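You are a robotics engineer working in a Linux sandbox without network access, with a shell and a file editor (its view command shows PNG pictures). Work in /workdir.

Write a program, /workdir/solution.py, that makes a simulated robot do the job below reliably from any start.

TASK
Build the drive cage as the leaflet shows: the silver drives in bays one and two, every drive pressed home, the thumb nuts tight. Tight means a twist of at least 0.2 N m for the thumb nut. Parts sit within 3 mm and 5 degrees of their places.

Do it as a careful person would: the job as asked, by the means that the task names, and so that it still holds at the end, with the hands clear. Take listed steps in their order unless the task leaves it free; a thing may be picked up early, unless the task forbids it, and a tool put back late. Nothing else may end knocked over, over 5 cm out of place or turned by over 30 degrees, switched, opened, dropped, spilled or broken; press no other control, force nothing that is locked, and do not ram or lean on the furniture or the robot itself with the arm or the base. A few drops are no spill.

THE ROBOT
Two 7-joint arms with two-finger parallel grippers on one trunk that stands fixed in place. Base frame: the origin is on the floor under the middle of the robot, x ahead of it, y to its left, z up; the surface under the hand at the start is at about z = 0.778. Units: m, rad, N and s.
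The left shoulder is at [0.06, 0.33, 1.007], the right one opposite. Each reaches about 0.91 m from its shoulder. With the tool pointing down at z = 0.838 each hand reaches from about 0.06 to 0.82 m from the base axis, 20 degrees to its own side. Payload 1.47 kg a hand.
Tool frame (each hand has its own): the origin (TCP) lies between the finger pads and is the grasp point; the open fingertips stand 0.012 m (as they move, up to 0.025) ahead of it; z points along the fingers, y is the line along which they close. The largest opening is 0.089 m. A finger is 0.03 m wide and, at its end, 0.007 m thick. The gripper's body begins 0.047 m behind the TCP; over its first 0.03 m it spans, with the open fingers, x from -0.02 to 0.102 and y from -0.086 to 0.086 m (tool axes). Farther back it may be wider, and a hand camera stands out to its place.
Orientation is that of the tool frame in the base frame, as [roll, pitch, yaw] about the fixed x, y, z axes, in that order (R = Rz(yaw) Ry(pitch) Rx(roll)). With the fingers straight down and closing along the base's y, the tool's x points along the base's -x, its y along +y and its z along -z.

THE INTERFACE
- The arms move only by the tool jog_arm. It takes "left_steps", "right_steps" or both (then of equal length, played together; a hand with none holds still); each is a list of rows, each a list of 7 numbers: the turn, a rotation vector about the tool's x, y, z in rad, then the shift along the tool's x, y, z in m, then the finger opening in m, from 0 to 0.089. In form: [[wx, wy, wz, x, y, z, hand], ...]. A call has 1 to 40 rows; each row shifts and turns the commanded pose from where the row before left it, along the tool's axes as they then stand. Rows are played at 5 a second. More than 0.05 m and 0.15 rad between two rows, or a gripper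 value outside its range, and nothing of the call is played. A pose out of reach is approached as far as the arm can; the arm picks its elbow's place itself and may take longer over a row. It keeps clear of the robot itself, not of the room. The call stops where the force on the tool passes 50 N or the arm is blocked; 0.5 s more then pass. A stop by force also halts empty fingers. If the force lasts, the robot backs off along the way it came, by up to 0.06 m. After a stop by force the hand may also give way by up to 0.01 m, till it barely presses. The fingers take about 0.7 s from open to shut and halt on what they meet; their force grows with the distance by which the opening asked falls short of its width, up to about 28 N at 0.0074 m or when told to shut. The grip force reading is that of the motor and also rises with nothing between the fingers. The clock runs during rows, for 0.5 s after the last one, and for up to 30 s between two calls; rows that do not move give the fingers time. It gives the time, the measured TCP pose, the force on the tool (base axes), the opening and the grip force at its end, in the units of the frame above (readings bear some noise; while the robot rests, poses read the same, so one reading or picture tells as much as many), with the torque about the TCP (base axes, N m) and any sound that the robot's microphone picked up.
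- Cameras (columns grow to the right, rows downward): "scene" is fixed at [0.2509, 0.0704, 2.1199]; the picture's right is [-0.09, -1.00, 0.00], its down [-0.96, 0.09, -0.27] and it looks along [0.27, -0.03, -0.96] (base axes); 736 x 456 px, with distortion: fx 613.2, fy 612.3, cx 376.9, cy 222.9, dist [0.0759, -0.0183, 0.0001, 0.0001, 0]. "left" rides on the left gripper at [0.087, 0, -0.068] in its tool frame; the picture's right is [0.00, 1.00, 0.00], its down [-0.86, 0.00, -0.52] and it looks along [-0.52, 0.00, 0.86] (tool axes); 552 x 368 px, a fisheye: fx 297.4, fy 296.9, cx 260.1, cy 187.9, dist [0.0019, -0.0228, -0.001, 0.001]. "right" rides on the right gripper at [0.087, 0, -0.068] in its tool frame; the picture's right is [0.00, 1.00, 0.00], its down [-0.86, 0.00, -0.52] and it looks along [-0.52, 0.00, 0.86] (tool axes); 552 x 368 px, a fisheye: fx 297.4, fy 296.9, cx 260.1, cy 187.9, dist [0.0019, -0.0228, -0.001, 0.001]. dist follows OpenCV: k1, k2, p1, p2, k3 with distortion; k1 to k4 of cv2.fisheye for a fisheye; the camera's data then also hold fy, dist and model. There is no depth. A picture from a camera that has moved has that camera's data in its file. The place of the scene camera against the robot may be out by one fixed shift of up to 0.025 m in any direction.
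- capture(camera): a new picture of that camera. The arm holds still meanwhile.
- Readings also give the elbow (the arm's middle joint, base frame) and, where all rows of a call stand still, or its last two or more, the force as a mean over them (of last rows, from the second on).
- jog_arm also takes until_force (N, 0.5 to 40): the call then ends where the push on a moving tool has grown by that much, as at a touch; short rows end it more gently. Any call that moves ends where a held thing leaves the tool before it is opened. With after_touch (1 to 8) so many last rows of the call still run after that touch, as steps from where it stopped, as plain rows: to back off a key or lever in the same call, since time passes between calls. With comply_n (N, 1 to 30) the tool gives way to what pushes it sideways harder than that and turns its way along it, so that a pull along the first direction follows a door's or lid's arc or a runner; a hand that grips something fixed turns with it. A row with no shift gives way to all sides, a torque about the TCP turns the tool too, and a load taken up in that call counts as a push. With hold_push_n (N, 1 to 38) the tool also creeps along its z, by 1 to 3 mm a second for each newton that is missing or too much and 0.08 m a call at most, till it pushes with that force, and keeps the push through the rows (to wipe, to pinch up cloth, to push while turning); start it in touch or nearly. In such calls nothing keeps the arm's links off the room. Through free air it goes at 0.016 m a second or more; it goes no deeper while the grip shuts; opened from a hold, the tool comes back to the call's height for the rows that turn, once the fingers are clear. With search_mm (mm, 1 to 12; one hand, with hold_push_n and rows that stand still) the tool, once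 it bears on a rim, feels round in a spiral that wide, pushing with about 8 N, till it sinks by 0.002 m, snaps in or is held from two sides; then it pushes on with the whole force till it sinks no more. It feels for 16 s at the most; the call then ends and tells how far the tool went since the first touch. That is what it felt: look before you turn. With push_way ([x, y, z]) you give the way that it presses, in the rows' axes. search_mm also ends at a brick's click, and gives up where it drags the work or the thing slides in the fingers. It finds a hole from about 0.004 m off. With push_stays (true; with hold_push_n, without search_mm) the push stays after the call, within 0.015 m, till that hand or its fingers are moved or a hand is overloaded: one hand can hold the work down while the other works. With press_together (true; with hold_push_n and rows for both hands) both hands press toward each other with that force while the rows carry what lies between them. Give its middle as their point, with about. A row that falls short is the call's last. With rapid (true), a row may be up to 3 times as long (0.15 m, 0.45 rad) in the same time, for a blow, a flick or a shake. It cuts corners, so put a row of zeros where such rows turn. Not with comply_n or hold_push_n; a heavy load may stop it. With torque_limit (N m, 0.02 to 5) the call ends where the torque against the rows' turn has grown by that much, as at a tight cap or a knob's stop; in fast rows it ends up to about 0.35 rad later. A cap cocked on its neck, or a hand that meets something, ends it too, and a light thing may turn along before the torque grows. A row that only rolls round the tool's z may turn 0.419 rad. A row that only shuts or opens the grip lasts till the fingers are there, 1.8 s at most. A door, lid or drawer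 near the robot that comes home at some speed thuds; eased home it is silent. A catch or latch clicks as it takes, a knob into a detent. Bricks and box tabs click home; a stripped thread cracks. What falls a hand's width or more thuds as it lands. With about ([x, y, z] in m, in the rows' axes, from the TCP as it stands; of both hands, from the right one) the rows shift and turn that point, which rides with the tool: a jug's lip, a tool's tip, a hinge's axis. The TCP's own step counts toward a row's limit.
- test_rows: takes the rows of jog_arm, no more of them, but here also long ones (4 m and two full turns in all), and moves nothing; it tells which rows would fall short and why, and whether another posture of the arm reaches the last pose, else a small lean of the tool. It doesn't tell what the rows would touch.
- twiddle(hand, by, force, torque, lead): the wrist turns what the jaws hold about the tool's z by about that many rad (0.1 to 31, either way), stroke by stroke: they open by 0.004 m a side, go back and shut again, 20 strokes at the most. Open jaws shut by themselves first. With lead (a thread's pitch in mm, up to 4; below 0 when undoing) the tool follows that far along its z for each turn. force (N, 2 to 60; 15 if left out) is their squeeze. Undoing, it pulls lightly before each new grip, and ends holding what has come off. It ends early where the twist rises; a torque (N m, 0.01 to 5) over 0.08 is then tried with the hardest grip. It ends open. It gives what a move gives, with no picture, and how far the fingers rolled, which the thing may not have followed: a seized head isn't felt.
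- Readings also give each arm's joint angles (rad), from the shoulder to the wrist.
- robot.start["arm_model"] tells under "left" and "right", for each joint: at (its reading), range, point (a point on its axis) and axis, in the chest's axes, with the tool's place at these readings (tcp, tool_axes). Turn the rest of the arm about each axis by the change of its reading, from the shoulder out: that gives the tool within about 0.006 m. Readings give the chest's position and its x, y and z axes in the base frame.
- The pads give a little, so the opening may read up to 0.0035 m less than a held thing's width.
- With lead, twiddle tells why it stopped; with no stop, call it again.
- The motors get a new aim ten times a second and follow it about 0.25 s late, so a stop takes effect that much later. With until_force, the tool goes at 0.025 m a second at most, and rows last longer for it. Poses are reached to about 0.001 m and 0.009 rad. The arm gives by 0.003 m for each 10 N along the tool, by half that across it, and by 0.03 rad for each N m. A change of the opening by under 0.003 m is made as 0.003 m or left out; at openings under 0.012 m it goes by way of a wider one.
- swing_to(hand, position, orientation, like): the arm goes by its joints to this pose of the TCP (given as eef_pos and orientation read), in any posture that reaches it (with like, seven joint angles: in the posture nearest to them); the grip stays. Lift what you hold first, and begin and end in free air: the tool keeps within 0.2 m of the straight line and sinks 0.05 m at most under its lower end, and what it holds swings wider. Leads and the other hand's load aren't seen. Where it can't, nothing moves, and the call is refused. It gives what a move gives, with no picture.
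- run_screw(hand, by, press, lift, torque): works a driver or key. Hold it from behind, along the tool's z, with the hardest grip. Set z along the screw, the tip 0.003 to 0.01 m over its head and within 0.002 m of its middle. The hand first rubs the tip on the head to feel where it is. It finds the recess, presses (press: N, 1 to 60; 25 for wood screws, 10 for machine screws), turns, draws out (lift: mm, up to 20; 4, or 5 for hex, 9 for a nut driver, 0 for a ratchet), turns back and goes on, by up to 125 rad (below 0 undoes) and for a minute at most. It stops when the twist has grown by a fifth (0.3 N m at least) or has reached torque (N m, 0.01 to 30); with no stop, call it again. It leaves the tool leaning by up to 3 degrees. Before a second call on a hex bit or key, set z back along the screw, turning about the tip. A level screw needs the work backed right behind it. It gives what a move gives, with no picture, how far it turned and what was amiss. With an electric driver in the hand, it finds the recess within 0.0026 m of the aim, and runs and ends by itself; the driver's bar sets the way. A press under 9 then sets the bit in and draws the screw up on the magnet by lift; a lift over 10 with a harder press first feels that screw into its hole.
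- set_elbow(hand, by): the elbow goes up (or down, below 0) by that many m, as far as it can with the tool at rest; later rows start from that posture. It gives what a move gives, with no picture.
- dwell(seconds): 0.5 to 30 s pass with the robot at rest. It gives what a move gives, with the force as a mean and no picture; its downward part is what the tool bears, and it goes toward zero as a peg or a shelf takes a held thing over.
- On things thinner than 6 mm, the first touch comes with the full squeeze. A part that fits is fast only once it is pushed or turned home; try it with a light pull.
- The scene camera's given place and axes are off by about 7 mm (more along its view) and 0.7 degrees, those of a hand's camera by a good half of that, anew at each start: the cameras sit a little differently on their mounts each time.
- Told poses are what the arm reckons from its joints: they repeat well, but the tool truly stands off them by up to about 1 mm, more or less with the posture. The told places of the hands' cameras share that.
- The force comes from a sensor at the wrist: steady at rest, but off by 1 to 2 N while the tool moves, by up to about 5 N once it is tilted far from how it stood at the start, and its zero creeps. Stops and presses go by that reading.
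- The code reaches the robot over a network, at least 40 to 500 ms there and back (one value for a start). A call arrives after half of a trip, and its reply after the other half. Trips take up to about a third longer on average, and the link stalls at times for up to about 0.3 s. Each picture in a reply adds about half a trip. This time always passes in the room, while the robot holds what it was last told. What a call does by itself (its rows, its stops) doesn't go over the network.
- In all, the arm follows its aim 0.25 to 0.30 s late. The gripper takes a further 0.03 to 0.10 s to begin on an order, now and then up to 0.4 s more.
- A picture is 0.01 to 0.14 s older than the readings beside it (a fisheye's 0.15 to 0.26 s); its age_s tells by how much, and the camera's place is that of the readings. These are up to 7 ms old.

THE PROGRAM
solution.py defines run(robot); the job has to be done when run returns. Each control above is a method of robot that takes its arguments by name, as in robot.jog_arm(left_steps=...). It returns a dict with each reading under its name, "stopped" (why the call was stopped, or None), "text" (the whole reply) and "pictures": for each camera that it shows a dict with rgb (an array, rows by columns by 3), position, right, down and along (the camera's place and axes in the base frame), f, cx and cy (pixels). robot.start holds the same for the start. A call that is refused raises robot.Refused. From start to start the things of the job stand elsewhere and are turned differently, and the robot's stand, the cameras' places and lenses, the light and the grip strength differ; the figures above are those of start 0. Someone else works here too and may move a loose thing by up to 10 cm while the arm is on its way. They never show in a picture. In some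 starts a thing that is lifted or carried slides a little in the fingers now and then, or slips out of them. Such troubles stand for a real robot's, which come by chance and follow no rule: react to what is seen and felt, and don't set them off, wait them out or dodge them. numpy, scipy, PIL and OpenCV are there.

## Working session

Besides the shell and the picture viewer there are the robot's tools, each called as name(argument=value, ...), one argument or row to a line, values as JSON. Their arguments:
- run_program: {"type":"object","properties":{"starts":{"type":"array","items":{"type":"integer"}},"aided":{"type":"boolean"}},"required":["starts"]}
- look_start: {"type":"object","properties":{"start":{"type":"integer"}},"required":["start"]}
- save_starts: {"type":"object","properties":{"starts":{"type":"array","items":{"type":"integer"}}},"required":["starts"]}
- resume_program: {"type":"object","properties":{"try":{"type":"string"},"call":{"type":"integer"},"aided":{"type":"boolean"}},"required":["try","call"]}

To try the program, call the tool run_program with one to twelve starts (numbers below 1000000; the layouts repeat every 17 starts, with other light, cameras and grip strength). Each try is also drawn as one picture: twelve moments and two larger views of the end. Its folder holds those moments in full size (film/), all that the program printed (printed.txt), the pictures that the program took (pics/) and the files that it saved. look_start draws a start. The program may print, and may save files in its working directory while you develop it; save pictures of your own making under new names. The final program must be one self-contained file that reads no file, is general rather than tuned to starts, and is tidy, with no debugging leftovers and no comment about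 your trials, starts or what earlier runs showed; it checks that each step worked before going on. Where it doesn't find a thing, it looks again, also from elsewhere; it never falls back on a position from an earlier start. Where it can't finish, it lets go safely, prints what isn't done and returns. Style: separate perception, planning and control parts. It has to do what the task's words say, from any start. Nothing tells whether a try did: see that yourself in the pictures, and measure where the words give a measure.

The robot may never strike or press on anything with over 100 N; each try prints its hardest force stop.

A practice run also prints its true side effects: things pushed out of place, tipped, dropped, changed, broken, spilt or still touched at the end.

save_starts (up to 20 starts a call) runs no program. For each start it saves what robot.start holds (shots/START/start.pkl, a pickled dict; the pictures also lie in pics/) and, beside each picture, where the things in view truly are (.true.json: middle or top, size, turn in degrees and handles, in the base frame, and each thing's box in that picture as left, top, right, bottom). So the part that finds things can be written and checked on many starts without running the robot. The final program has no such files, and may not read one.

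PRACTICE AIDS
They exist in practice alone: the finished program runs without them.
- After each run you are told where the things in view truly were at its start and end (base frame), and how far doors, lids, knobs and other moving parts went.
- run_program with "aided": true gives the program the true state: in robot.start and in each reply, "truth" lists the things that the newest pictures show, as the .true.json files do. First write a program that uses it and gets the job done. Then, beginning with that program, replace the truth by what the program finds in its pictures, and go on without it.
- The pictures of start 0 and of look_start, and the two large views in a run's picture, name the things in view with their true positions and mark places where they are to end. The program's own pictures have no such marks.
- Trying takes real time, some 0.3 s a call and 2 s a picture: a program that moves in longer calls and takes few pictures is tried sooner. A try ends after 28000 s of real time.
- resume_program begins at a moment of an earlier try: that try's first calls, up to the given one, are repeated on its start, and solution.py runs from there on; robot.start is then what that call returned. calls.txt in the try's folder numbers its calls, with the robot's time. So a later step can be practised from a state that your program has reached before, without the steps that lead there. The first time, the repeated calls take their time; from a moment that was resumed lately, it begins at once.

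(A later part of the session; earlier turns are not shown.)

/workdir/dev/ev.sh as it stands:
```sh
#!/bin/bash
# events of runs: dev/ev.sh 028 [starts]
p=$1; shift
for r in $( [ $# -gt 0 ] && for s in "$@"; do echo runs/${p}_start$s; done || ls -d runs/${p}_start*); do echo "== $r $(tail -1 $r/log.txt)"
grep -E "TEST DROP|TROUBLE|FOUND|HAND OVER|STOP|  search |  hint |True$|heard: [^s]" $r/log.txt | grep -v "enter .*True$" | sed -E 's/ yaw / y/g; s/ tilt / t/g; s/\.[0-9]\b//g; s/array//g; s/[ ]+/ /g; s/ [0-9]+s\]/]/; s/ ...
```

run_program(
  starts=[300,301,302,303,304,305,306,307,308,309],
)

```text
start 300: the program ran to its end; ended at 1835 s after 801 calls; force stops 0; side effects: none; picture: runs/043_start300/film.png
truly, at the start (base frame, m): cage floor middle [0.394, -0.065, 0.843], turned 177.0 degrees; backplane middle [0.656, -0.028, 0.793], turned -74.0 degrees; grooved wall middle [0.604, -0.245, 0.837], turned -90.0 degrees; grooved wall middle [0.656, -0.245, 0.837], turned 90.0 degrees; divider middle [0.49, 0.285, 0.822], turned -90.0 degrees; divider middle [0.49, 0.249, 0.822], turned -90.0 degrees; divider middle [0.49, 0.213, 0.822], turned -90.0 degrees; divider middle [0.49, 0.177, 0.822], turned -90.0 degrees; divider middle [0.49, 0.141, 0.822], turned -90.0 degrees; divider middle [0.49, 0.105, 0.822], turned -90.0 degrees; cage cover middle [0.447, -0.269, 0.792], turned 10.0 degrees; flash drive middle [0.615, 0.149, 0.832], turned -90.0 degrees; flash drive middle [0.615, 0.287, 0.832], turned -90.0 degrees; disk drive middle [0.615, 0.103, 0.832], turned -90.0 degrees; disk drive middle [0.615, 0.195, 0.832], turned -90.0 degrees; disk drive middle [0.615, 0.241, 0.832], turned -90.0 degrees
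truly, at the end (base frame, m): cage floor middle [0.332, 0.001, 0.843], turned -89.0 degrees; backplane middle [0.332, 0.0, 0.793], turned -89.0 degrees; grooved wall middle [0.375, 0.001, 0.839], turned 91.0 degrees; grooved wall middle [0.29, -0.001, 0.839], turned -89.0 degrees; divider middle [0.334, -0.05, 0.838], turned -89.0 degrees; divider middle [0.332, 0.05, 0.838], turned -88.0 degrees; cage cover middle [0.333, 0.001, 0.908], turned 91.0 degrees; flash drive middle [0.332, 0.04, 0.843], turned -89.0 degrees; flash drive middle [0.332, 0.02, 0.843], turned -89.0 degrees; disk drive middle [0.332, 0.0, 0.843], turned -89.0 degrees; disk drive middle [0.333, -0.02, 0.843], turned -89.0 degrees; disk drive middle [0.333, -0.04, 0.843], turned -89.0 degrees; thumb nut middle [0.289, 0.066, 0.904], turned -124.0 degrees; thumb nut middle [0.292, -0.066, 0.904], turned -35.0 degrees; thumb nut middle [0.376, -0.065, 0.904], turned 6.0 degrees; thumb nut middle [0.373, 0.067, 0.904], turned -79.0 degrees
The cage is built, with its drives pressed home and its nuts tight.

start 301: the program ran to its end; ended at 1860 s after 779 calls; force stops 0; side effects: none; picture: runs/043_start301/film.png
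truly, at the start (base frame, m): cage floor middle [0.481, -0.031, 0.843], turned 91.0 degrees; backplane middle [0.705, -0.04, 0.793], turned -90.0 degrees; grooved wall middle [0.654, -0.245, 0.837], turned -90.0 degrees; grooved wall middle [0.706, -0.245, 0.837], turned 90.0 degrees; divider middle [0.54, 0.285, 0.822], turned -90.0 degrees; divider middle [0.54, 0.249, 0.822], turned -90.0 degrees; divider middle [0.54, 0.213, 0.822], turned -90.0 degrees; divider middle [0.54, 0.177, 0.822], turned -90.0 degrees; divider middle [0.54, 0.141, 0.822], turned -90.0 degrees; divider middle [0.54, 0.105, 0.822], turned -90.0 degrees; cage cover middle [0.472, -0.282, 0.792], turned 137.0 degrees; flash drive middle [0.665, 0.149, 0.832], turned -90.0 degrees; flash drive middle [0.665, 0.287, 0.832], turned -90.0 degrees; disk drive middle [0.665, 0.103, 0.832], turned -90.0 degrees; disk drive middle [0.665, 0.195, 0.832], turned -90.0 degrees; disk drive middle [0.665, 0.241, 0.832], turned -90.0 degrees
truly, at the end (base frame, m): cage floor middle [0.437, -0.058, 0.843], turned -90.0 degrees; backplane middle [0.437, -0.058, 0.793], turned -90.0 degrees; grooved wall middle [0.479, -0.059, 0.839], turned 90.0 degrees; grooved wall middle [0.394, -0.058, 0.839], turned -90.0 degrees; divider middle [0.437, -0.108, 0.838], turned -91.0 degrees; divider middle [0.437, -0.008, 0.838], turned -91.0 degrees; cage cover middle [0.437, -0.057, 0.908], turned -90.0 degrees; flash drive middle [0.437, -0.018, 0.843], turned -90.0 degrees; flash drive middle [0.437, -0.038, 0.843], turned -90.0 degrees; disk drive middle [0.437, -0.058, 0.843], turned -90.0 degrees; disk drive middle [0.437, -0.078, 0.843], turned -90.0 degrees; disk drive middle [0.437, -0.098, 0.843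], turned -90.0 degrees; thumb nut middle [0.479, -0.124, 0.904], turned 86.0 degrees; thumb nut middle [0.395, -0.124, 0.904], turned -113.0 degrees; thumb nut middle [0.478, 0.008, 0.904], turned 157.0 degrees; thumb nut middle [0.394, 0.008, 0.904], turned 94.0 degrees
The cage is built, with its drives pressed home and its nuts tight.

start 302: the program ran to its end; ended at 2165 s after 946 calls; force stops 0; side effects: none; picture: runs/043_start302/film.png
truly, at the start (base frame, m): cage floor middle [0.375, -0.051, 0.843], turned -60.0 degrees; backplane middle [0.657, 0.013, 0.793], turned -100.0 degrees; grooved wall middle [0.604, -0.195, 0.837], turned -90.0 degrees; grooved wall middle [0.656, -0.195, 0.837], turned 90.0 degrees; divider middle [0.49, 0.335, 0.822], turned -90.0 degrees; divider middle [0.49, 0.299, 0.822], turned -90.0 degrees; divider middle [0.49, 0.263, 0.822], turned -90.0 degrees; divider middle [0.49, 0.227, 0.822], turned -90.0 degrees; divider middle [0.49, 0.191, 0.822], turned -90.0 degrees; divider middle [0.49, 0.155, 0.822], turned -90.0 degrees; cage cover middle [0.538, -0.474, 0.792], turned -73.0 degrees; flash drive middle [0.615, 0.199, 0.832], turned -90.0 degrees; flash drive middle [0.615, 0.337, 0.832], turned -90.0 degrees; disk drive middle [0.615, 0.153, 0.832], turned -90.0 degrees; disk drive middle [0.615, 0.245, 0.832], turned -90.0 degrees; disk drive middle [0.615, 0.291, 0.832], turned -90.0 degrees
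truly, at the end (base frame, m): cage floor middle [0.421, -0.015, 0.843], turned -90.0 degrees; backplane middle [0.421, -0.015, 0.793], turned -90.0 degrees; grooved wall middle [0.463, -0.014, 0.839], turned 90.0 degrees; grooved wall middle [0.378, -0.014, 0.839], turned -90.0 degrees; divider middle [0.422, -0.064, 0.838], turned -90.0 degrees; divider middle [0.421, 0.036, 0.838], turned -90.0 degrees; cage cover middle [0.421, -0.014, 0.908], turned 90.0 degrees; flash drive middle [0.421, 0.025, 0.843], turned -90.0 degrees; flash drive middle [0.421, 0.005, 0.843], turned -90.0 degrees; disk drive middle [0.421, -0.015, 0.843], turned -89.0 degrees; disk drive middle [0.421, -0.035, 0.843], turned -90.0 degrees; disk drive middle [0.421, -0.055, 0.843], turned -90.0 degrees; thumb nut middle [0.379, 0.051, 0.904], turned -177.0 degrees; thumb nut middle [0.463, 0.052, 0.904], turned 112.0 degrees; thumb nut middle [0.379, -0.081, 0.904], turned -49.0 degrees; thumb nut middle [0.463, -0.08, 0.904], turned -61.0 degrees
Trying again: the backplane slipped out of the left hand.
Trying again: the divider slipped out of the left hand.
Trying again: the divider slipped out of the left hand.
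Trying again: the nut is not tight.
Trying again: the nut is not tight.
The cage is built, with its drives pressed home and its nuts tight.

start 303: the program ran to its end; ended at 1791 s after 815 calls; force stops 0; side effects: none; picture: runs/043_start303/film.png
truly, at the start (base frame, m): cage floor middle [0.543, 0.028, 0.843], turned 108.0 degrees; backplane middle [0.7, 0.0, 0.793], turned -100.0 degrees; grooved wall middle [0.654, -0.195, 0.837], turned -90.0 degrees; grooved wall middle [0.706, -0.195, 0.837], turned 90.0 degrees; divider middle [0.54, 0.335, 0.822], turned -90.0 degrees; divider middle [0.54, 0.299, 0.822], turned -90.0 degrees; divider middle [0.54, 0.263, 0.822], turned -90.0 degrees; divider middle [0.54, 0.227, 0.822], turned -90.0 degrees; divider middle [0.54, 0.191, 0.822], turned -90.0 degrees; divider middle [0.54, 0.155, 0.822], turned -90.0 degrees; cage cover middle [0.419, -0.189, 0.792], turned 126.0 degrees; flash drive middle [0.665, 0.199, 0.832], turned -90.0 degrees; flash drive middle [0.665, 0.337, 0.832], turned -90.0 degrees; disk drive middle [0.665, 0.153, 0.832], turned -90.0 degrees; disk drive middle [0.665, 0.245, 0.832], turned -90.0 degrees; disk drive middle [0.665, 0.291, 0.832], turned -90.0 degrees
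truly, at the end (base frame, m): cage floor middle [0.361, 0.031, 0.843], turned -91.0 degrees; backplane middle [0.361, 0.031, 0.793], turned -91.0 degrees; grooved wall middle [0.404, 0.031, 0.839], turned 89.0 degrees; grooved wall middle [0.318, 0.032, 0.839], turned -91.0 degrees; divider middle [0.361, -0.019, 0.838], turned -91.0 degrees; divider middle [0.361, 0.082, 0.838], turned -91.0 degrees; cage cover middle [0.361, 0.031, 0.908], turned 89.0 degrees; flash drive middle [0.362, 0.071, 0.843], turned -91.0 degrees; flash drive middle [0.362, 0.051, 0.843], turned -91.0 degrees; disk drive middle [0.361, 0.031, 0.843], turned -91.0 degrees; disk drive middle [0.361, 0.011, 0.843], turned -91.0 degrees; disk drive middle [0.361, -0.009, 0.843], turned -91.0 degrees; thumb nut middle [0.404, 0.096, 0.904], turned -175.0 degrees; thumb nut middle [0.32, 0.098, 0.904], turned -51.0 degrees; thumb nut middle [0.402, -0.036, 0.904], turned 151.0 degrees; thumb nut middle [0.318, -0.034, 0.904], turned -83.0 degrees
Trying again: the nut was missed by the fingers.
The cage is built, with its drives pressed home and its nuts tight.

start 304: the program ran to its end; ended at 414 s after 147 calls; force stops 0; side effects: none; picture: runs/043_start304/film.png
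truly, at the start (base frame, m): cage floor middle [0.537, 0.009, 0.843], turned 44.0 degrees; backplane middle [0.699, 0.002, 0.793], turned -93.0 degrees; grooved wall middle [0.654, -0.195, 0.837], turned -90.0 degrees; grooved wall middle [0.706, -0.195, 0.837], turned 90.0 degrees; divider middle [0.54, 0.335, 0.822], turned -90.0 degrees; divider middle [0.54, 0.299, 0.822], turned -90.0 degrees; divider middle [0.54, 0.263, 0.822], turned -90.0 degrees; divider middle [0.54, 0.227, 0.822], turned -90.0 degrees; divider middle [0.54, 0.191, 0.822], turned -90.0 degrees; divider middle [0.54, 0.155, 0.822], turned -90.0 degrees; cage cover middle [0.554, -0.186, 0.792], turned -88.0 degrees; flash drive middle [0.665, 0.199, 0.832], turned -90.0 degrees; flash drive middle [0.665, 0.337, 0.832], turned -90.0 degrees; disk drive middle [0.665, 0.153, 0.832], turned -90.0 degrees; disk drive middle [0.665, 0.245, 0.832], turned -90.0 degrees; disk drive middle [0.665, 0.291, 0.832], turned -90.0 degrees
truly, at the end (base frame, m): cage floor middle [0.441, 0.016, 0.843], turned -93.0 degrees; backplane middle [0.441, 0.015, 0.793], turned -93.0 degrees; grooved wall middle [0.654, -0.195, 0.837], turned -90.0 degrees; grooved wall middle [0.706, -0.195, 0.837], turned 90.0 degrees; divider middle [0.54, 0.335, 0.822], turned -90.0 degrees; divider middle [0.54, 0.299, 0.822], turned -90.0 degrees; divider middle [0.54, 0.263, 0.822], turned -90.0 degrees; divider middle [0.54, 0.227, 0.822], turned -90.0 degrees; divider middle [0.54, 0.191, 0.822], turned -90.0 degrees; divider middle [0.54, 0.155, 0.822], turned -90.0 degrees; cage cover middle [0.554, -0.186, 0.792], turned -88.0 degrees; flash drive middle [0.665, 0.199, 0.832], turned -90.0 degrees; flash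 drive middle [0.665, 0.337, 0.832], turned -90.0 degrees; disk drive middle [0.665, 0.153, 0.832], turned -90.0 degrees; disk drive middle [0.665, 0.245, 0.832], turned -90.0 degrees; disk drive middle [0.665, 0.291, 0.832], turned -90.0 degrees
Trying again: the backplane had to be put down.
Trying again: neither hand reaches the backplane in the cage.
Trying again: neither hand reaches the backplane in the cage.
Trying again: neither hand reaches the backplane in the cage.
Trying again: neither hand reaches the backplane in the cage.
Trying again: neither hand reaches the backplane in the cage.
Trying again: neither hand reaches the backplane in the cage.
Trying again: neither hand reaches the backplane in the cage.
Trying again: neither hand reaches the backplane in the cage.
Trying again: neither hand reaches the backplane in the cage.
Trying again: neither hand reaches the backplane in the cage.
Trying again: neither hand reaches the backplane in the cage.
Stopping: no further try is left. Not fitted: backplane (1), wall (2), divider (6), silver drive (2), black drive (3), cover (1), nut (4).

start 305: the program ran to its end; ended at 1906 s after 831 calls; force stops 0; side effects: none; picture: runs/043_start305/film.png
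truly, at the start (base frame, m): cage floor middle [0.507, 0.015, 0.843], turned -46.0 degrees; backplane middle [0.754, 0.006, 0.793], turned -82.0 degrees; grooved wall middle [0.704, -0.195, 0.837], turned -90.0 degrees; grooved wall middle [0.756, -0.195, 0.837], turned 90.0 degrees; divider middle [0.59, 0.335, 0.822], turned -90.0 degrees; divider middle [0.59, 0.299, 0.822], turned -90.0 degrees; divider middle [0.59, 0.263, 0.822], turned -90.0 degrees; divider middle [0.59, 0.227, 0.822], turned -90.0 degrees; divider middle [0.59, 0.191, 0.822], turned -90.0 degrees; divider middle [0.59, 0.155, 0.822], turned -90.0 degrees; cage cover middle [0.573, -0.213, 0.792], turned -97.0 degrees; flash drive middle [0.715, 0.199, 0.832], turned -90.0 degrees; flash drive middle [0.715, 0.337, 0.832], turned -90.0 degrees; disk drive middle [0.715, 0.153, 0.832], turned -90.0 degrees; disk drive middle [0.715, 0.245, 0.832], turned -90.0 degrees; disk drive middle [0.715, 0.291, 0.832], turned -90.0 degrees
truly, at the end (base frame, m): cage floor middle [0.467, 0.0, 0.843], turned -89.0 degrees; backplane middle [0.467, 0.001, 0.793], turned -89.0 degrees; grooved wall middle [0.509, 0.002, 0.839], turned 91.0 degrees; grooved wall middle [0.424, 0.0, 0.839], turned -89.0 degrees; divider middle [0.468, -0.049, 0.838], turned -89.0 degrees; divider middle [0.466, 0.051, 0.838], turned -89.0 degrees; cage cover middle [0.467, 0.001, 0.908], turned -89.0 degrees; flash drive middle [0.466, 0.041, 0.843], turned -89.0 degrees; flash drive middle [0.466, 0.021, 0.843], turned -89.0 degrees; disk drive middle [0.467, 0.001, 0.843], turned -89.0 degrees; disk drive middle [0.467, -0.019, 0.843], turned -89.0 degrees; disk drive middle [0.467, -0.039, 0.843], turned -89.0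 degrees; thumb nut middle [0.51, -0.065, 0.904], turned -7.0 degrees; thumb nut middle [0.424, 0.066, 0.904], turned 96.0 degrees; thumb nut middle [0.508, 0.067, 0.904], turned 134.0 degrees; thumb nut middle [0.426, -0.066, 0.904], turned -158.0 degrees
Trying again: the cover slipped out of the right hand.
The cage is built, with its drives pressed home and its nuts tight.

start 306: the program ran to its end; ended at 1950 s after 814 calls; force stops 0; side effects: none; picture: runs/043_start306/film.png
truly, at the start (base frame, m): cage floor middle [0.62, 0.027, 0.843], turned 172.0 degrees; backplane middle [0.755, 0.01, 0.793], turned -90.0 degrees; grooved wall middle [0.704, -0.195, 0.837], turned -90.0 degrees; grooved wall middle [0.756, -0.195, 0.837], turned 90.0 degrees; divider middle [0.59, 0.335, 0.822], turned -90.0 degrees; divider middle [0.59, 0.299, 0.822], turned -90.0 degrees; divider middle [0.59, 0.263, 0.822], turned -90.0 degrees; divider middle [0.59, 0.227, 0.822], turned -90.0 degrees; divider middle [0.59, 0.191, 0.822], turned -90.0 degrees; divider middle [0.59, 0.155, 0.822], turned -90.0 degrees; cage cover middle [0.597, -0.173, 0.792], turned -89.0 degrees; flash drive middle [0.715, 0.199, 0.832], turned -90.0 degrees; flash drive middle [0.715, 0.337, 0.832], turned -90.0 degrees; disk drive middle [0.715, 0.153, 0.832], turned -90.0 degrees; disk drive middle [0.715, 0.245, 0.832], turned -90.0 degrees; disk drive middle [0.715, 0.291, 0.832], turned -90.0 degrees
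truly, at the end (base frame, m): cage floor middle [0.423, 0.089, 0.843], turned -91.0 degrees; backplane middle [0.423, 0.089, 0.793], turned -91.0 degrees; grooved wall middle [0.466, 0.089, 0.839], turned 89.0 degrees; grooved wall middle [0.38, 0.09, 0.839], turned -91.0 degrees; divider middle [0.423, 0.04, 0.838], turned -91.0 degrees; divider middle [0.424, 0.14, 0.838], turned -91.0 degrees; cage cover middle [0.423, 0.089, 0.908], turned -91.0 degrees; flash drive middle [0.424, 0.129, 0.843], turned -91.0 degrees; flash drive middle [0.424, 0.109, 0.843], turned -91.0 degrees; disk drive middle [0.423, 0.089, 0.843], turned -91.0 degrees; disk drive middle [0.423, 0.069, 0.843], turned -90.0 degrees; disk drive middle [0.423, 0.049, 0.843], turned -91.0 degrees; thumb nut middle [0.466, 0.154, 0.904], turned -63.0 degrees; thumb nut middle [0.382, 0.155, 0.904], turned 69.0 degrees; thumb nut middle [0.38, 0.023, 0.904], turned 131.0 degrees; thumb nut middle [0.464, 0.022, 0.904], turned -73.0 degrees
The cage is built, with its drives pressed home and its nuts tight.

start 307: the program ran to its end; ended at 1651 s after 780 calls; force stops 0; side effects: none; picture: runs/043_start307/film.png
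truly, at the start (base frame, m): cage floor middle [0.381, -0.001, 0.843], turned -98.0 degrees; backplane middle [0.657, 0.013, 0.793], turned -91.0 degrees; grooved wall middle [0.604, -0.195, 0.837], turned -90.0 degrees; grooved wall middle [0.656, -0.195, 0.837], turned 90.0 degrees; divider middle [0.49, 0.335, 0.822], turned -90.0 degrees; divider middle [0.49, 0.299, 0.822], turned -90.0 degrees; divider middle [0.49, 0.263, 0.822], turned -90.0 degrees; divider middle [0.49, 0.227, 0.822], turned -90.0 degrees; divider middle [0.49, 0.191, 0.822], turned -90.0 degrees; divider middle [0.49, 0.155, 0.822], turned -90.0 degrees; cage cover middle [0.405, -0.255, 0.792], turned -157.0 degrees; flash drive middle [0.615, 0.199, 0.832], turned -90.0 degrees; flash drive middle [0.615, 0.337, 0.832], turned -90.0 degrees; disk drive middle [0.615, 0.153, 0.832], turned -90.0 degrees; disk drive middle [0.615, 0.245, 0.832], turned -90.0 degrees; disk drive middle [0.615, 0.291, 0.832], turned -90.0 degrees
truly, at the end (base frame, m): cage floor middle [0.381, -0.002, 0.843], turned -98.0 degrees; backplane middle [0.382, -0.002, 0.793], turned -98.0 degrees; grooved wall middle [0.424, -0.007, 0.839], turned 82.0 degrees; grooved wall middle [0.339, 0.004, 0.839], turned -98.0 degrees; divider middle [0.375, -0.051, 0.838], turned -98.0 degrees; divider middle [0.389, 0.048, 0.838], turned -98.0 degrees; cage cover middle [0.381, -0.001, 0.908], turned -98.0 degrees; flash drive middle [0.387, 0.038, 0.843], turned -97.0 degrees; flash drive middle [0.384, 0.018, 0.843], turned -97.0 degrees; disk drive middle [0.382, -0.002, 0.843], turned -98.0 degrees; disk drive middle [0.379, -0.022, 0.843], turned -97.0 degrees; disk drive middle [0.376, -0.041, 0.843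], turned -97.0 degrees; thumb nut middle [0.432, 0.058, 0.904], turned 18.0 degrees; thumb nut middle [0.331, -0.062, 0.904], turned -14.0 degrees; thumb nut middle [0.414, -0.073, 0.904], turned -107.0 degrees; thumb nut middle [0.348, 0.069, 0.904], turned -7.0 degrees
The cage is built, with its drives pressed home and its nuts tight.

start 308: the program ran to its end; ended at 1741 s after 827 calls; force stops 0; side effects: none; picture: runs/043_start308/film.png
truly, at the start (base frame, m): cage floor middle [0.547, 0.038, 0.843], turned -90.0 degrees; backplane middle [0.662, 0.052, 0.793], turned -87.0 degrees; grooved wall middle [0.604, -0.145, 0.837], turned -90.0 degrees; grooved wall middle [0.656, -0.145, 0.837], turned 90.0 degrees; divider middle [0.49, 0.385, 0.822], turned -90.0 degrees; divider middle [0.49, 0.349, 0.822], turned -90.0 degrees; divider middle [0.49, 0.313, 0.822], turned -90.0 degrees; divider middle [0.49, 0.277, 0.822], turned -90.0 degrees; divider middle [0.49, 0.241, 0.822], turned -90.0 degrees; divider middle [0.49, 0.205, 0.822], turned -90.0 degrees; cage cover middle [0.481, -0.18, 0.792], turned -97.0 degrees; flash drive middle [0.615, 0.249, 0.832], turned -90.0 degrees; flash drive middle [0.615, 0.387, 0.832], turned -90.0 degrees; disk drive middle [0.615, 0.203, 0.832], turned -90.0 degrees; disk drive middle [0.615, 0.295, 0.832], turned -90.0 degrees; disk drive middle [0.615, 0.341, 0.832], turned -90.0 degrees
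truly, at the end (base frame, m): cage floor middle [0.33, 0.135, 0.843], turned -90.0 degrees; backplane middle [0.33, 0.136, 0.793], turned -90.0 degrees; grooved wall middle [0.372, 0.136, 0.839], turned 90.0 degrees; grooved wall middle [0.287, 0.136, 0.839], turned -90.0 degrees; divider middle [0.329, 0.086, 0.838], turned -90.0 degrees; cage cover middle [0.329, 0.136, 0.908], turned -90.0 degrees; flash drive middle [0.33, 0.176, 0.843], turned -90.0 degrees; flash drive middle [0.33, 0.156, 0.843], turned -90.0 degrees; disk drive middle [0.33, 0.136, 0.843], turned -89.0 degrees; disk drive middle [0.33, 0.116, 0.843], turned -90.0 degrees; disk drive middle [0.33, 0.096, 0.843], turned -89.0 degrees; thumb nut middle [0.288, 0.202, 0.904], turned 156.0 degrees; thumb nut middle [0.288, 0.07, 0.904], turned -82.0 degrees; thumb nut middle [0.372, 0.069, 0.904], turned 54.0 degrees; thumb nut middle [0.372, 0.201, 0.904], turned 84.0 degrees
The cage is built, with its drives pressed home and its nuts tight.

start 309: the program ran to its end; ended at 1734 s after 785 calls; force stops 0; side effects: none; picture: runs/043_start309/film.png
truly, at the start (base frame, m): cage floor middle [0.612, -0.055, 0.843], turned 91.0 degrees; backplane middle [0.755, -0.04, 0.793], turned -90.0 degrees; grooved wall middle [0.704, -0.245, 0.837], turned -90.0 degrees; grooved wall middle [0.756, -0.245, 0.837], turned 90.0 degrees; divider middle [0.59, 0.285, 0.822], turned -90.0 degrees; divider middle [0.59, 0.249, 0.822], turned -90.0 degrees; divider middle [0.59, 0.213, 0.822], turned -90.0 degrees; divider middle [0.59, 0.177, 0.822], turned -90.0 degrees; divider middle [0.59, 0.141, 0.822], turned -90.0 degrees; divider middle [0.59, 0.105, 0.822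], turned -90.0 degrees; cage cover middle [0.627, -0.44, 0.792], turned -149.0 degrees; flash drive middle [0.715, 0.149, 0.832], turned -90.0 degrees; flash drive middle [0.715, 0.287, 0.832], turned -90.0 degrees; disk drive middle [0.715, 0.103, 0.832], turned -90.0 degrees; disk drive middle [0.715, 0.195, 0.832], turned -90.0 degrees; disk drive middle [0.715, 0.241, 0.832], turned -90.0 degrees
truly, at the end (base frame, m): cage floor middle [0.422, 0.0, 0.843], turned -88.0 degrees; backplane middle [0.422, 0.0, 0.793], turned -88.0 degrees; grooved wall middle [0.465, 0.002, 0.839], turned 92.0 degrees; grooved wall middle [0.379, -0.001, 0.839], turned -88.0 degrees; divider middle [0.425, -0.05, 0.838], turned -88.0 degrees; divider middle [0.42, 0.05, 0.838], turned -88.0 degrees; cage cover middle [0.422, 0.001, 0.908], turned -88.0 degrees; flash drive middle [0.421, 0.04, 0.843], turned -88.0 degrees; flash drive middle [0.422, 0.02, 0.843], turned -88.0 degrees; disk drive middle [0.422, 0.0, 0.843], turned -88.0 degrees; disk drive middle [0.423, -0.02, 0.843], turned -88.0 degrees; disk drive middle [0.424, -0.04, 0.843], turned -88.0 degrees; thumb nut middle [0.467, -0.064, 0.904], turned 127.0 degrees; thumb nut middle [0.461, 0.068, 0.904], turned 113.0 degrees; thumb nut middle [0.383, -0.068, 0.904], turned -171.0 degrees; thumb nut middle [0.377, 0.064, 0.904], turned -128.0 degrees
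The cage is built, with its drives pressed home and its nuts tight.
```

```bash
cd /workdir; awk -F'[][ ]' '$2>=45' runs/043_start304/log.txt | grep -v '   way' | cut -c1-190 | head -120
```

```text
[45 102s] survey wall rack (679.5,-193.7,0.0) yaw 90.0 tilt 0.0 0.39
[45 102s] survey divider rack (540.2,244.5,0.0) yaw 89.8 tilt 0.0 0.48
[45 102s] survey drive rack (665.5,244.7,-0.0) yaw 89.9 tilt 0.0 0.46
[45 102s] survey floor (536.7,9.9,0.0) yaw 43.8 tilt 0.0 0.56
[45 102s] survey cover (553.3,-184.2,-0.0) yaw 92.0 tilt 0.0 0.57
[45 102s] survey backplane (698.0,2.9,10.0) yaw -93.0 tilt 0.0 0.67
[45 102s] survey leaflet (227.2,8.6,0.0) yaw -90.0 tilt 0.0 0.55
[45 102s] survey nut (394.5,-115.9,0.0) yaw 0.2 tilt 0.0 0.70
[45 102s] survey nut (404.9,-423.0,-0.0) yaw -0.2 tilt 0.0 0.70
[45 102s] survey nut (831.8,-208.6,0.0) yaw 0.2 tilt 0.0 0.68
[45 102s] survey nut (413.3,-164.4,0.0) yaw -0.5 tilt 0.0 0.66
[45 102s] drives [np.float32(0.7), np.float32(1.57), np.float32(0.58), np.float32(0.62), np.float32(1.46)]
[45 102s] SITE (537.0,9.8,0.0) yaw 44.1 tilt 0.0 -> (435.0,15.0,0.0) yaw -90.0 tilt 0.0 True
[46 133s]   move right (555.2,85.9,167.0) yaw 166.6 tilt 180.0 22 rows 9.0s err 0.7 [ 0.5  0.7  0.4  1.2 -0.2  1.3 -2.1]
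[47 133s]   confirm floor 0.64 [-0.2  0.2 -0.6  0.   0.1 -0.1]
[48 137s]   at [-0.4  0.1  1.4] False
[50 140s]   grip floor 4.8 [-0.6 -1.3  0.4]
[51 142s]   straighten right [ 0.5  0.7  0.4  1.3 -0.2  1.2 -2.1]
[53 150s]   move right (477.0,-51.0,151.0) yaw 32.5 tilt 180.0 29 rows 6.9s err 0.9 [ 0.9  0.1 -0.3  2.   0.1  1.  -0. ]
[57 159s]   confirm floor 0.67 [-0.8  5.3 -0.5  0.   0.  -2.4]
[57 159s] PART backplane left (680.1,3.8,39.0) yaw -3.0 tilt 180.0 3.0 15.0 True
[57 159s]   no way left (680.1,3.8,79.0) yaw -3.0 tilt 180.0
[57 159s]   straighten left [-0.3 -0.7 -0.1  2.4 -0.1  1.5 -0.4]
[59 172s]   move left (300.0,460.0,290.0) yaw 0.0 tilt 180.0 2 rows 3.9s err 0.4 [-0.5 -0.7 -0.   2.4 -0.   1.5 -0.5]
[60 175s]   straighten right [ 0.9 -0.3 -0.4  2.  -0.1  1.4  0.2]
[62 179s]   straighten right [ 0.2 -0.6 -0.1  2.3 -0.1  1.5  0.1]
[64 182s]   straighten right [-0.  -0.8 -0.1  2.4 -0.1  1.5 -0.1]
[66 184s]   move right (300.0,-380.0,290.0) yaw 0.0 tilt 180.0 25 rows 5.5s err 0.8 [-0.2 -0.8 -0.   2.4 -0.   1.5 -0.2]
[67 187s]   straighten left [-0.4 -0.6  0.2  2.4  0.1  1.3 -0.2]
[69 193s]   move left (680.1,3.8,79.0) yaw -3.0 tilt 180.0 24 rows 3.1s err 0.8 [ 0.4  1.   0.2  0.9 -0.2  1.3  0.5]
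[70 193s]   confirm backplane 0.69 [ 0.4  0.2 -0.4 -0.   0.  -0.2]
[71 196s]   at [0.3 0.2 1.7] False
[73 199s]   grip backplane 8.1 [0.2 0.5 2.5]
[76 208s]   move left (579.0,-38.0,73.0) yaw 86.9 tilt 180.0 25 rows 4.3s err 0.3 [ 0.6  0.7 -0.   1.4  0.   1.1  2.1]
[79 216s] TROUBLE the backplane had to be put down
[82 226s]   move left (607.5,61.6,149.8) yaw 15.4 tilt 149.7 33 rows 2.9s err 1.0 [-0.   0.4  0.4  1.8  0.5  0.8  0.3]
[83 226s]   straighten left [-0.   0.4  0.4  1.8  0.5  0.8  0.3]
[85 236s]   move left (551.0,47.4,157.9) yaw 112.7 tilt 166.2 32 rows 3.4s err 0.4 [ 0.7  0.2 -0.2  1.9  0.3  0.8  2.3]
[88 249s]   move left (524.6,13.6,162.5) yaw -150.0 tilt 155.7 57 rows 5.4s err 0.2 [ 0.3  0.1  0.3  2.1  0.4  0.6 -2.3]
[91 261s]   move left (578.6,-85.3,162.5) yaw -30.0 tilt 155.7 47 rows 4.5s err 1.0 [ 1.   0.8 -0.3  1.  -0.2  1.4  0.3]
[93 268s]   move left (550.2,-60.7,168.8) yaw -127.3 tilt 176.2 27 rows 2.4s err 0.7 [ 0.6  0.6  0.1  1.3 -0.1  1.3 -1.5]
[95 274s]   move left (588.2,41.8,163.7) yaw -97.4 tilt 138.8 21 rows 2.0s err 0.9 [ 0.1  0.4  0.2  1.7  0.7  1.  -1.8]
[97 282s]   move left (300.0,460.0,290.0) yaw 0.0 tilt 180.0 31 rows 2.9s err 0.8 [-0.5 -0.7 -0.   2.4 -0.   1.5 -0.5]
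[98 287s]   move right (602.3,-98.5,148.0) yaw -16.0 tilt 149.7 18 rows 2.1s err 0.2 [0.1 0.3 0.2 1.9 0.6 0.8 0.2]
[100 295s]   move right (554.1,-82.3,156.6) yaw -113.4 tilt 166.1 32 rows 3.1s err 0.3 [ 0.4  0.2 -0.   2.   0.2  0.8  2.2]
[103 309s]   move right (529.6,-56.5,159.2) yaw 149.2 tilt 155.7 57 rows 5.4s err 0.5 [ 0.1  0.1  0.4  2.1  0.4  0.6 -2.4]
[105 318s]   move right (597.2,20.7,166.3) yaw 66.6 tilt 176.1 33 rows 3.3s err 0.7 [ 0.6  0.7  0.1  1.1 -0.1  1.4 -0.6]
[107 322s]   move right (553.2,15.0,166.3) yaw 126.6 tilt 176.1 13 rows 1.6s err 0.5 [ 0.5  0.5  0.2  1.5 -0.2  1.2 -1.5]
[109 328s]   move right (587.8,-84.9,157.7) yaw 96.4 tilt 138.9 21 rows 2.1s err 0.4 [-0.1  0.4  0.3  1.8  0.7  1.  -1.9]
[110 328s] LOCATE backplane (580.1,-20.2,-1.9) yaw -2.9 tilt 0.0 12
[110 328s]   confirm floor 0.69 [-0.1  0.9  0.7 -0.1 -0.  -0.1]
[110 328s]   hint backplane (579.0,-19.8,-0.8) yaw -2.3 tilt 0.1 0.62
[110 328s] FOUND backplane (579.0,-19.9,-0.0) yaw -2.3 tilt 0.0 0.62 ('middle', array([579. , -19.9,   5. ]), 'truth', None)
[112 343s]   move right (487.0,-153.8,166.0) yaw -75.5 tilt 151.1 40 rows 5.7s err 0.5 [0.1 0.  0.1 2.1 0.6 1.1 1.2]
[113 343s]   confirm floor 0.71 [-0.6 -0.5 -0.2  0.  -0.  -0. ]
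[113 343s] PART backplane left (579.1,-16.4,33.2) yaw 87.7 tilt 152.0 3.2 15.2 False
[114 346s]   straighten left [-0.5 -0.7  0.1  2.3  0.2  1.5 -0.2]
[116 349s]   straighten left [-0.3 -0.6  0.2  2.3  0.3  1.4  0.3]
[118 359s]   move left (579.9,2.4,68.5) yaw 87.7 tilt 152.0 51 rows 6.5s err 0.2 [0.2 0.5 0.3 1.8 0.5 0.7 1.6]
[119 359s]   confirm backplane 0.61 [ 0.1  0.3 -0.5 -0.1 -0.  -0.1]
[120 362s]   at [-0.2  0.1  0.1] False
[122 365s]   grip backplane 3.3 [ 0.6 -0.9 -0.2]
[123 366s]   straighten left [0.2 0.6 0.3 1.8 0.4 0.7 1.7]
[125 377s]   move left (444.3,16.3,71.1) yaw -2.6 tilt 152.0 37 rows 9.1s err 0.5 [0.5 0.6 0.1 1.6 0.2 1.4 0.5]
[127 377s]   confirm floor 0.58 [ 0.6 -0.2  0.4 -0.  -0.2  0.2]
[127 377s]   held [0.57 0.69] [ 0.  -1.4 -0.5  0.1  0.  -0.1] [ 0.7 -0.6  0.2  0.  -0.   0.1] [ 0.4  0.8 -0.8 -0.   0.   0. ]
[127 377s]   line up [ 9.3  0.5 14.7 -0.3 -0.1 -0.2]
[130 380s]   confirm floor 0.57 [-0.1  0.4  0.4  0.  -0.1  0.2]
[130 380s]   held [0.58 0.69] [-0.   0.1  0.   0.1 -0.   0. ] [-0.1 -0.   0.2  0.   0.   0. ] [ 0.3  1.  -0.6 -0.   0.   0. ]
[130 380s]   line up [ 0.2 -0.3 -0.1 -0.2 -0.2 -0.2]
[133 385s]   release backplane 10.3 [ 0.7 -0.6 -1.1]
[137 390s]   confirm floor 0.69 [ 0.   0.8  0.3  0.   0.  -0. ]
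[137 390s]   seat 0.61 [ 0.1 -0.1 -0.9  0.6 -0.2  0.1]
[137 390s] TROUBLE neither hand reaches the backplane in the cage
[137 390s] TROUBLE neither hand reaches the backplane in the cage
[137 390s] TROUBLE neither hand reaches the backplane in the cage
[137 390s] TROUBLE neither hand reaches the backplane in the cage
[137 390s] TROUBLE neither hand reaches the backplane in the cage
[137 390s] TROUBLE neither hand reaches the backplane in the cage
[137 390s] TROUBLE neither hand reaches the backplane in the cage
[137 390s] TROUBLE neither hand reaches the backplane in the cage
[137 390s] TROUBLE neither hand reaches the backplane in the cage
[137 390s] TROUBLE neither hand reaches the backplane in the cage
[137 390s] TROUBLE neither hand reaches the backplane in the cage
[137 390s] GAVE UP Traceback (most recent call last):
<run_path>.Trouble: no further try is left
[139 398s]   straighten left [ 0.1 -0.6 -0.2  2.3 -0.1  1.6 -0. ]
[141 401s]   straighten left [-0.2 -0.7 -0.1  2.3 -0.1  1.5 -0.3]
[143 404s]   move left (300.0,460.0,290.0) yaw 0.0 tilt 180.0 36 rows 5.0s err 0.7 [-0.4 -0.7 -0.1  2.4 -0.   1.5 -0.4]
[145 410s]   straighten right [ 0.1 -0.7 -0.1  2.4 -0.   1.5  0.1]
[147 414s]   move right (300.0,-380.0,290.0) yaw 0.0 tilt 180.0 27 rows 3.4s err 0.4 [-0.1 -0.8 -0.1  2.4 -0.   1.5 -0.1]
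[147 414s] real 348 cpu 46
```

```bash
cd /workdir; dev/ev.sh 043 300 301 302 303 305 306 307 308 309; grep -n -B22 -A40 -m1 LOOSE runs/043_start302/log.txt | cut -c1-150
```

```text
== runs/043_start300 [801 1835s] real 1693 cpu 78
[45] SITE (393,-64,0) y176 t0 -> (330,0,0) y-90 t0 True
[504] STOP stopped in row 18 (right hand): it sank and bears again, or is held from two sides; the commanded pose is now 
[548] STOP stopped in row 9 (right hand): the torque grew by the amount asked; the commanded pose is now the measured one
[549] STOP the twist at the wrist rose to the torque asked for
[622] STOP stopped in row 10 (right hand): the torque grew by the amount asked; the commanded pose is now the measured on
[623] STOP the twist at the wrist rose to the torque asked for
[705] STOP stopped in row 3 (right hand): the torque grew by the amount asked; the commanded pose is now the measured one
[706] STOP the twist at the wrist rose to the torque asked for
[735] STOP stopped in row 34 (right hand): it sank and bears again, or is held from two sides; the commanded pose is now 
[788] STOP stopped in row 11 (right hand): the torque grew by the amount asked; the commanded pose is now the measured on
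[789] STOP the twist at the wrist rose to the torque asked for
== runs/043_start301 [779 1859s] real 1698 cpu 76
[45] SITE (481,-29,0) y91 t0 -> (435,-60,0) y-90 t0 True
[486] STOP stopped in row 36 (right hand): it sank and bears again, or is held from two sides; the commanded pose is now 
[537] STOP stopped in row 10 (right hand): the torque grew by the amount asked; the commanded pose is now the measured on
[538] STOP the twist at the wrist rose to the torque asked for
[561] STOP stopped in row 25 (right hand): it sank and bears again, or is held from two sides; the commanded pose is now 
[609] STOP stopped in row 7 (right hand): the torque grew by the amount asked; the commanded pose is now the measured one
[610] STOP the twist at the wrist rose to the torque asked for
[693] STOP stopped in row 10 (right hand): the torque grew by the amount asked; the commanded pose is now the measured on
[694] STOP the twist at the wrist rose to the torque asked for
[768] STOP stopped in row 11 (right hand): the torque grew by the amount asked; the commanded pose is now the measured on
[769] STOP the twist at the wrist rose to the torque asked for
== runs/043_start302 [946 2165s] real 1942 cpu 101
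[45] SITE (375,-50,-0) y-60 t0 -> (420,-15,0) y-90 t0 True
[70] heard: thud
[70] STOP stopped in row 12 (left hand): the held thing left the tool; the commanded pose is now the measured one
[70] TROUBLE the backplane slipped out of the left hand
[103] hint backplane (656,14,10) y-100 t0 0.57
[103] FOUND backplane (656,14,10) y-100 t0 0.57 ( ([656, 14, 15]),  None)
[254] STOP stopped in row 9 (left hand): the held thing left the tool; the commanded pose is now the measured one
[254] TROUBLE the divider slipped out of the left hand
[299] hint divider (486,227,13) y90 t15 0.44
[299] FOUND divider (486,227,13) y-90 t15 0.44 ( ([497. , 227, 52]),  None)
[307] STOP stopped in row 7 (left hand): the held thing left the tool; the commanded pose is now the measured one
[307] TROUBLE the divider slipped out of the left hand
[352] hint divider (485,226,13) y-89 t15 0.45
[352] FOUND divider (486,226,13) y-90 t15 0.45 ( ([496, 227. , 52]),  None)
[645] STOP stopped in row 10 (left hand): it sank and bears again, or is held from two sides; the commanded pose is now t
[693] STOP stopped in row 9 (left hand): the torque grew by the amount asked; the commanded pose is now the measured one
[694] STOP the twist at the wrist rose to the torque asked for
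[722] STOP stopped in row 25 (right hand): it sank and bears again, or is held from two sides; the commanded pose is now 
[768] STOP stopped in row 11 (right hand): the torque grew by the amount asked; the commanded pose is now the measured on
[769] STOP the twist at the wrist rose to the torque asked for
[806] STOP stopped in row 37 (right hand): it sank and bears again, or is held from two sides; the commanded pose is now 
[860] STOP stopped in row 10 (right hand): the torque grew by the amount asked; the commanded pose is now the measured on
[861] STOP the twist at the wrist rose to the torque asked for
[885] STOP stopped in row 16 (right hand): it sank and bears again, or is held from two sides; the commanded pose is now 
[903] STOP stopped in row 11 (right hand): the torque grew by the amount asked; the commanded pose is now the measured on
[907] TROUBLE the nut is not tight
[924] STOP stopped in row 11 (right hand): the torque grew by the amount asked; the commanded pose is now the measured on
[928] TROUBLE the nut is not tight
[933] STOP stopped in row 11 (right hand): the torque grew by the amount asked; the commanded pose is now the measured on
[934] STOP the twist at the wrist rose to the torque asked for
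== runs/043_start303 [815 1791s] real 1597 cpu 79
[45] SITE (542,28,0) y107 t0 -> (360,30,0) y-90 t0 True
[540] STOP stopped in row 10 (right hand): the torque grew by the amount asked; the commanded pose is now the measured on
[541] STOP the twist at the wrist rose to the torque asked for
[611] STOP stopped in row 11 (right hand): the torque grew by the amount asked; the commanded pose is now the measured on
[612] STOP the twist at the wrist rose to the torque asked for
[634] TROUBLE the nut was missed by the fingers
[661] hint nut (701,-311,-0) y-2 t0 0.71
[661] FOUND nut (701,-311,-0) y-6 t0 0.71 ( ([ 701. , -311, 7. ]),  None)
[731] STOP stopped in row 9 (right hand): the torque grew by the amount asked; the commanded pose is now the measured one
[732] STOP the twist at the wrist rose to the torque asked for
[804] STOP stopped in row 9 (right hand): the torque grew by the amount asked; the commanded pose is now the measured one
[805] STOP the twist at the wrist rose to the torque asked for
== runs/043_start305 [831 1906s] real 1786 cpu 92
[45] SITE (508,15,-0) y-45 t0 -> (465,0,0) y-90 t0 True
[447] STOP stopped in row 5 (right hand): the held thing left the tool; the commanded pose is now the measured one
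[447] TROUBLE the cover slipped out of the right hand
[489] hint cover (576,-189,-0) y84 t0 0.34
[489] search 216 (575,-197,-0) y84 t0 0.72
[489] FOUND cover (575,-197,0) y84 t0 0.72 ( ([ 575, -197, 13]),  None)
[507] STOP stopped in row 18 (right hand): it sank and bears again, or is held from two sides; the commanded pose is now 
[593] STOP stopped in row 9 (left hand): the torque grew by the amount asked; the commanded pose is now the measured one
[594] STOP the twist at the wrist rose to the torque asked for
[670] STOP stopped in row 3 (right hand): the torque grew by the amount asked; the commanded pose is now the measured one
[671] STOP the twist at the wrist rose to the torque asked for
[747] STOP stopped in row 9 (right hand): the torque grew by the amount asked; the commanded pose is now the measured one
[748] STOP the twist at the wrist rose to the torque asked for
[818] STOP stopped in row 11 (right hand): the torque grew by the amount asked; the commanded pose is now the measured on
[819] STOP the twist at the wrist rose to the torque asked for
== runs/043_start306 [814 1949s] real 1764 cpu 76
[45] SITE (620,27,0) y172 t0 -> (420,90,0) y-90 t0 True
[124] STOP stopped in row 13 (right hand): it sank and bears again, or is held from two sides; the commanded pose is now 
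[570] STOP stopped in row 7 (left hand): the torque grew by the amount asked; the commanded pose is now the measured one
[571] STOP the twist at the wrist rose to the torque asked for
[654] STOP stopped in row 11 (left hand): the torque grew by the amount asked; the commanded pose is now the measured one
[655] STOP the twist at the wrist rose to the torque asked for
[731] STOP stopped in row 9 (right hand): the torque grew by the amount asked; the commanded pose is now the measured one
[732] STOP the twist at the wrist rose to the torque asked for
[801] STOP stopped in row 11 (right hand): the torque grew by the amount asked; the commanded pose is now the measured on
[802] STOP the twist at the wrist rose to the torque asked for
== runs/043_start307 [780 1650s] real 1572 cpu 73
[529] STOP stopped in row 10 (right hand): the torque grew by the amount asked; the commanded pose is now the measured on
[530] STOP the twist at the wrist rose to the torque asked for
[554] STOP stopped in row 17 (left hand): it sank and bears again, or is held from two sides; the commanded pose is now t
[604] STOP stopped in row 10 (left hand): the torque grew by the amount asked; the commanded pose is now the measured one
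[605] STOP the twist at the wrist rose to the torque asked for
[691] STOP stopped in row 11 (right hand): the torque grew by the amount asked; the commanded pose is now the measured on
[692] STOP the twist at the wrist rose to the torque asked for
[721] STOP stopped in row 29 (right hand): it sank and bears again, or is held from two sides; the commanded pose is now 
[769] STOP stopped in row 9 (right hand): the torque grew by the amount asked; the commanded pose is now the measured one
[770] STOP the twist at the wrist rose to the torque asked for
== runs/043_start308 [827 1741s] real 1679 cpu 84
[45] SITE (547,38,-0) y-90 t0 -> (330,135,0) y-90 t0 True
[558] STOP stopped in row 9 (left hand): the torque grew by the amount asked; the commanded pose is now the measured one
[559] STOP the twist at the wrist rose to the torque asked for
[665] STOP stopped in row 6 (left hand): the torque grew by the amount asked; the commanded pose is now the measured one
[666] STOP the twist at the wrist rose to the torque asked for
[735] STOP stopped in row 9 (right hand): the torque grew by the amount asked; the commanded pose is now the measured one
[736] STOP the twist at the wrist rose to the torque asked for
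[814] STOP stopped in row 11 (right hand): the torque grew by the amount asked; the commanded pose is now the measured on
[815] STOP the twist at the wrist rose to the torque asked for
== runs/043_start309 [785 1734s] real 1689 cpu 80
[45] SITE (612,-54,0) y90 t0 -> (420,0,0) y-90 t0 True
[500] STOP stopped in row 28 (right hand): it sank and bears again, or is held from two sides; the commanded pose is now 
[544] STOP stopped in row 10 (right hand): the torque grew by the amount asked; the commanded pose is now the measured on
[545] STOP the twist at the wrist rose to the torque asked for
[567] STOP stopped in row 10 (right hand): it sank and bears again, or is held from two sides; the commanded pose is now 
[615] STOP stopped in row 7 (right hand): the torque grew by the amount asked; the commanded pose is now the measured one
[616] STOP the twist at the wrist rose to the torque asked for
[704] STOP stopped in row 11 (right hand): the torque grew by the amount asked; the commanded pose is now the measured on
[705] STOP the twist at the wrist rose to the torque asked for
[774] STOP stopped in row 10 (right hand): the torque grew by the amount asked; the commanded pose is now the measured on
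[775] STOP the twist at the wrist rose to the torque asked for
696-[877 1981s]   move right (463.0,-79.6,178.1) yaw 30.5 tilt 179.8 23 rows 4.8s err 1.3 [ 0.6  0.  -0.   2.   0.   1.1  0. ]
697-[879 1981s]   confirm floor 0.64 [ 0.4 -0.2 -0.6 -0.1  0.1 -0. ]
698-[879 1981s]   held [0.61 0.66] [-1.6 -0.1 -1.5  0.   0.5  0. ] [ 0.4 -0.1 -0.5 -0.2  0.1  0. ] [-0.1  0.1  0.6 -0.  -0.  -0.1]
699-[879 1981s]   line up [ 1.1  1.4 18.4  0.1  0.2 -0. ]
700-[882 1984s]   confirm floor 0.66 [-0.  -0.2 -0.   0.  -0.  -0.1]
701-[882 1984s]   held [0.61 0.69] [ 0.1  0.   0.1  0.  -0.   0. ] [ 0.  -0.2 -0.2  0.  -0.  -0.1] [ 0.1 -0.2  0.7  0.  -0.1  0. ]
702-[882 1984s]   line up [-0.9  0.1  0.6  0.1  0.2  0.1]
703-[884 1987s]   caught nut 130.9 [ 0.4 -0.1  1.1]
704-[885 1991s]      STOP stopped in row 16 (right hand): it sank and bears again, or is held from two sides; the commanded pose is now 
705-[885 1991s]   felt 124.2
706-[885 1991s]   release nut 124.2 [ 1.1 -0.6  1.1]
707-[889 1994s]   confirm floor 0.66 [ 0.2  0.2  0.  -0.   0.  -0.1]
708-[889 1994s]   seat 0.73 [-1.1 -0.3  5.2 -0.1  0.1  0. ]
709-[890 2000s]   straighten left [ 0.  -0.7 -0.1  2.4  0.   1.4  0.3]
710-[892 2003s]   straighten left [-0.2 -0.7 -0.1  2.4 -0.   1.5 -0.1]
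711-[894 2007s]   move left (300.0,460.0,290.0) yaw 0.0 tilt 180.0 39 rows 5.2s err 0.4 [-0.3 -0.7 -0.1  2.4 -0.1  1.5 -0.4]
712-[895 2008s]   move right (462.9,-80.5,170.3) yaw 30.0 tilt 180.0 2 rows 0.6s err 0.2 [ 0.6  0.  -0.   2.1 -0.   1.1  0. ]
713-[898 2013s]   stroke 25.7 [-0.2 -0.4  0.6]
714-[902 2023s]   stroke 24.0 [ 0.2 -0.4  0.5]
715-[903 2026s]      STOP stopped in row 11 (right hand): the torque grew by the amount asked; the commanded pose is now the measured on
716-[907 2059s]   confirm floor 0.62 [ 0.4 -0.1 -0.1 -0.1 -0.   0.2]
717-[907 2059s]   seat 0.81 [ 0.5 -0.4  5.   0.1  0.   0. ]
718:[907 2059s]   nut LOOSE
719-[907 2059s] TROUBLE the nut is not tight
720-[908 2061s]   move right (463.4,-80.7,170.1) yaw 30.0 tilt 180.0 4 rows 1.0s err 0.2 [ 0.4  0.   0.2  2.1 -0.   1.   0. ]
721-[911 2066s]   stroke 24.0 [ 0.3 -0.5  0.8]
722-[915 2074s]   stroke 25.7 [-0.4 -2.4  0.8]
723-[919 2082s]   stroke 24.8 [ 0.  -1.   0.6]
724-[923 2090s]   stroke 25.7 [ 0.  -1.1  0.8]
725-[924 2093s]      STOP stopped in row 11 (right hand): the torque grew by the amount asked; the commanded pose is now the measured on
726-[928 2125s]   confirm floor 0.61 [ 0.4  0.2  0.  -0.1 -0.  -0.2]
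727-[928 2125s]   seat 0.78 [ 0.3 -0.5  2.3  0.1 -0.  -0. ]
728-[928 2125s]   nut LOOSE
729-[928 2125s] TROUBLE the nut is not tight
730-[929 2128s]   move right (463.6,-81.1,170.1) yaw 45.0 tilt 180.0 5 rows 1.0s err 0.7 [ 0.3  0.   0.3  2.1 -0.   1.1 -0.2]
731-[932 2133s]   stroke 25.7 [-1.1 -2.   1.1]
732-[933 2135s]      STOP stopped in row 11 (right hand): the torque grew by the amount asked; the commanded pose is now the measured on
733-[934 2148s]      STOP the twist at the wrist rose to the torque asked for
734-[937 2150s]   confirm floor 0.61 [ 0.3  1.1  0.6  0.1 -0.3 -0.2]
735-[937 2150s]   seat 0.64 [ 0.  -1.  -0.1  0.1  0.  -0. ]
736-[937 2150s]   nut tight
737-[940 2157s]   straighten right [ 0.3 -0.7 -0.1  2.4 -0.1  1.4  0.6]
738-[942 2159s]   straighten right [ 0.1 -0.8 -0.1  2.4 -0.1  1.5  0.2]
739-[944 2162s]   straighten right [-0.  -0.8 -0.1  2.4 -0.1  1.5 -0. ]
740-[946 2165s]   move right (300.0,-380.0,290.0) yaw 0.0 tilt 180.0 32 rows 5.7s err 0.4 [-0.2 -0.8 -0.   2.4 -0.   1.5 -0.2]
741-[946 2165s] real 1942 cpu 101
```

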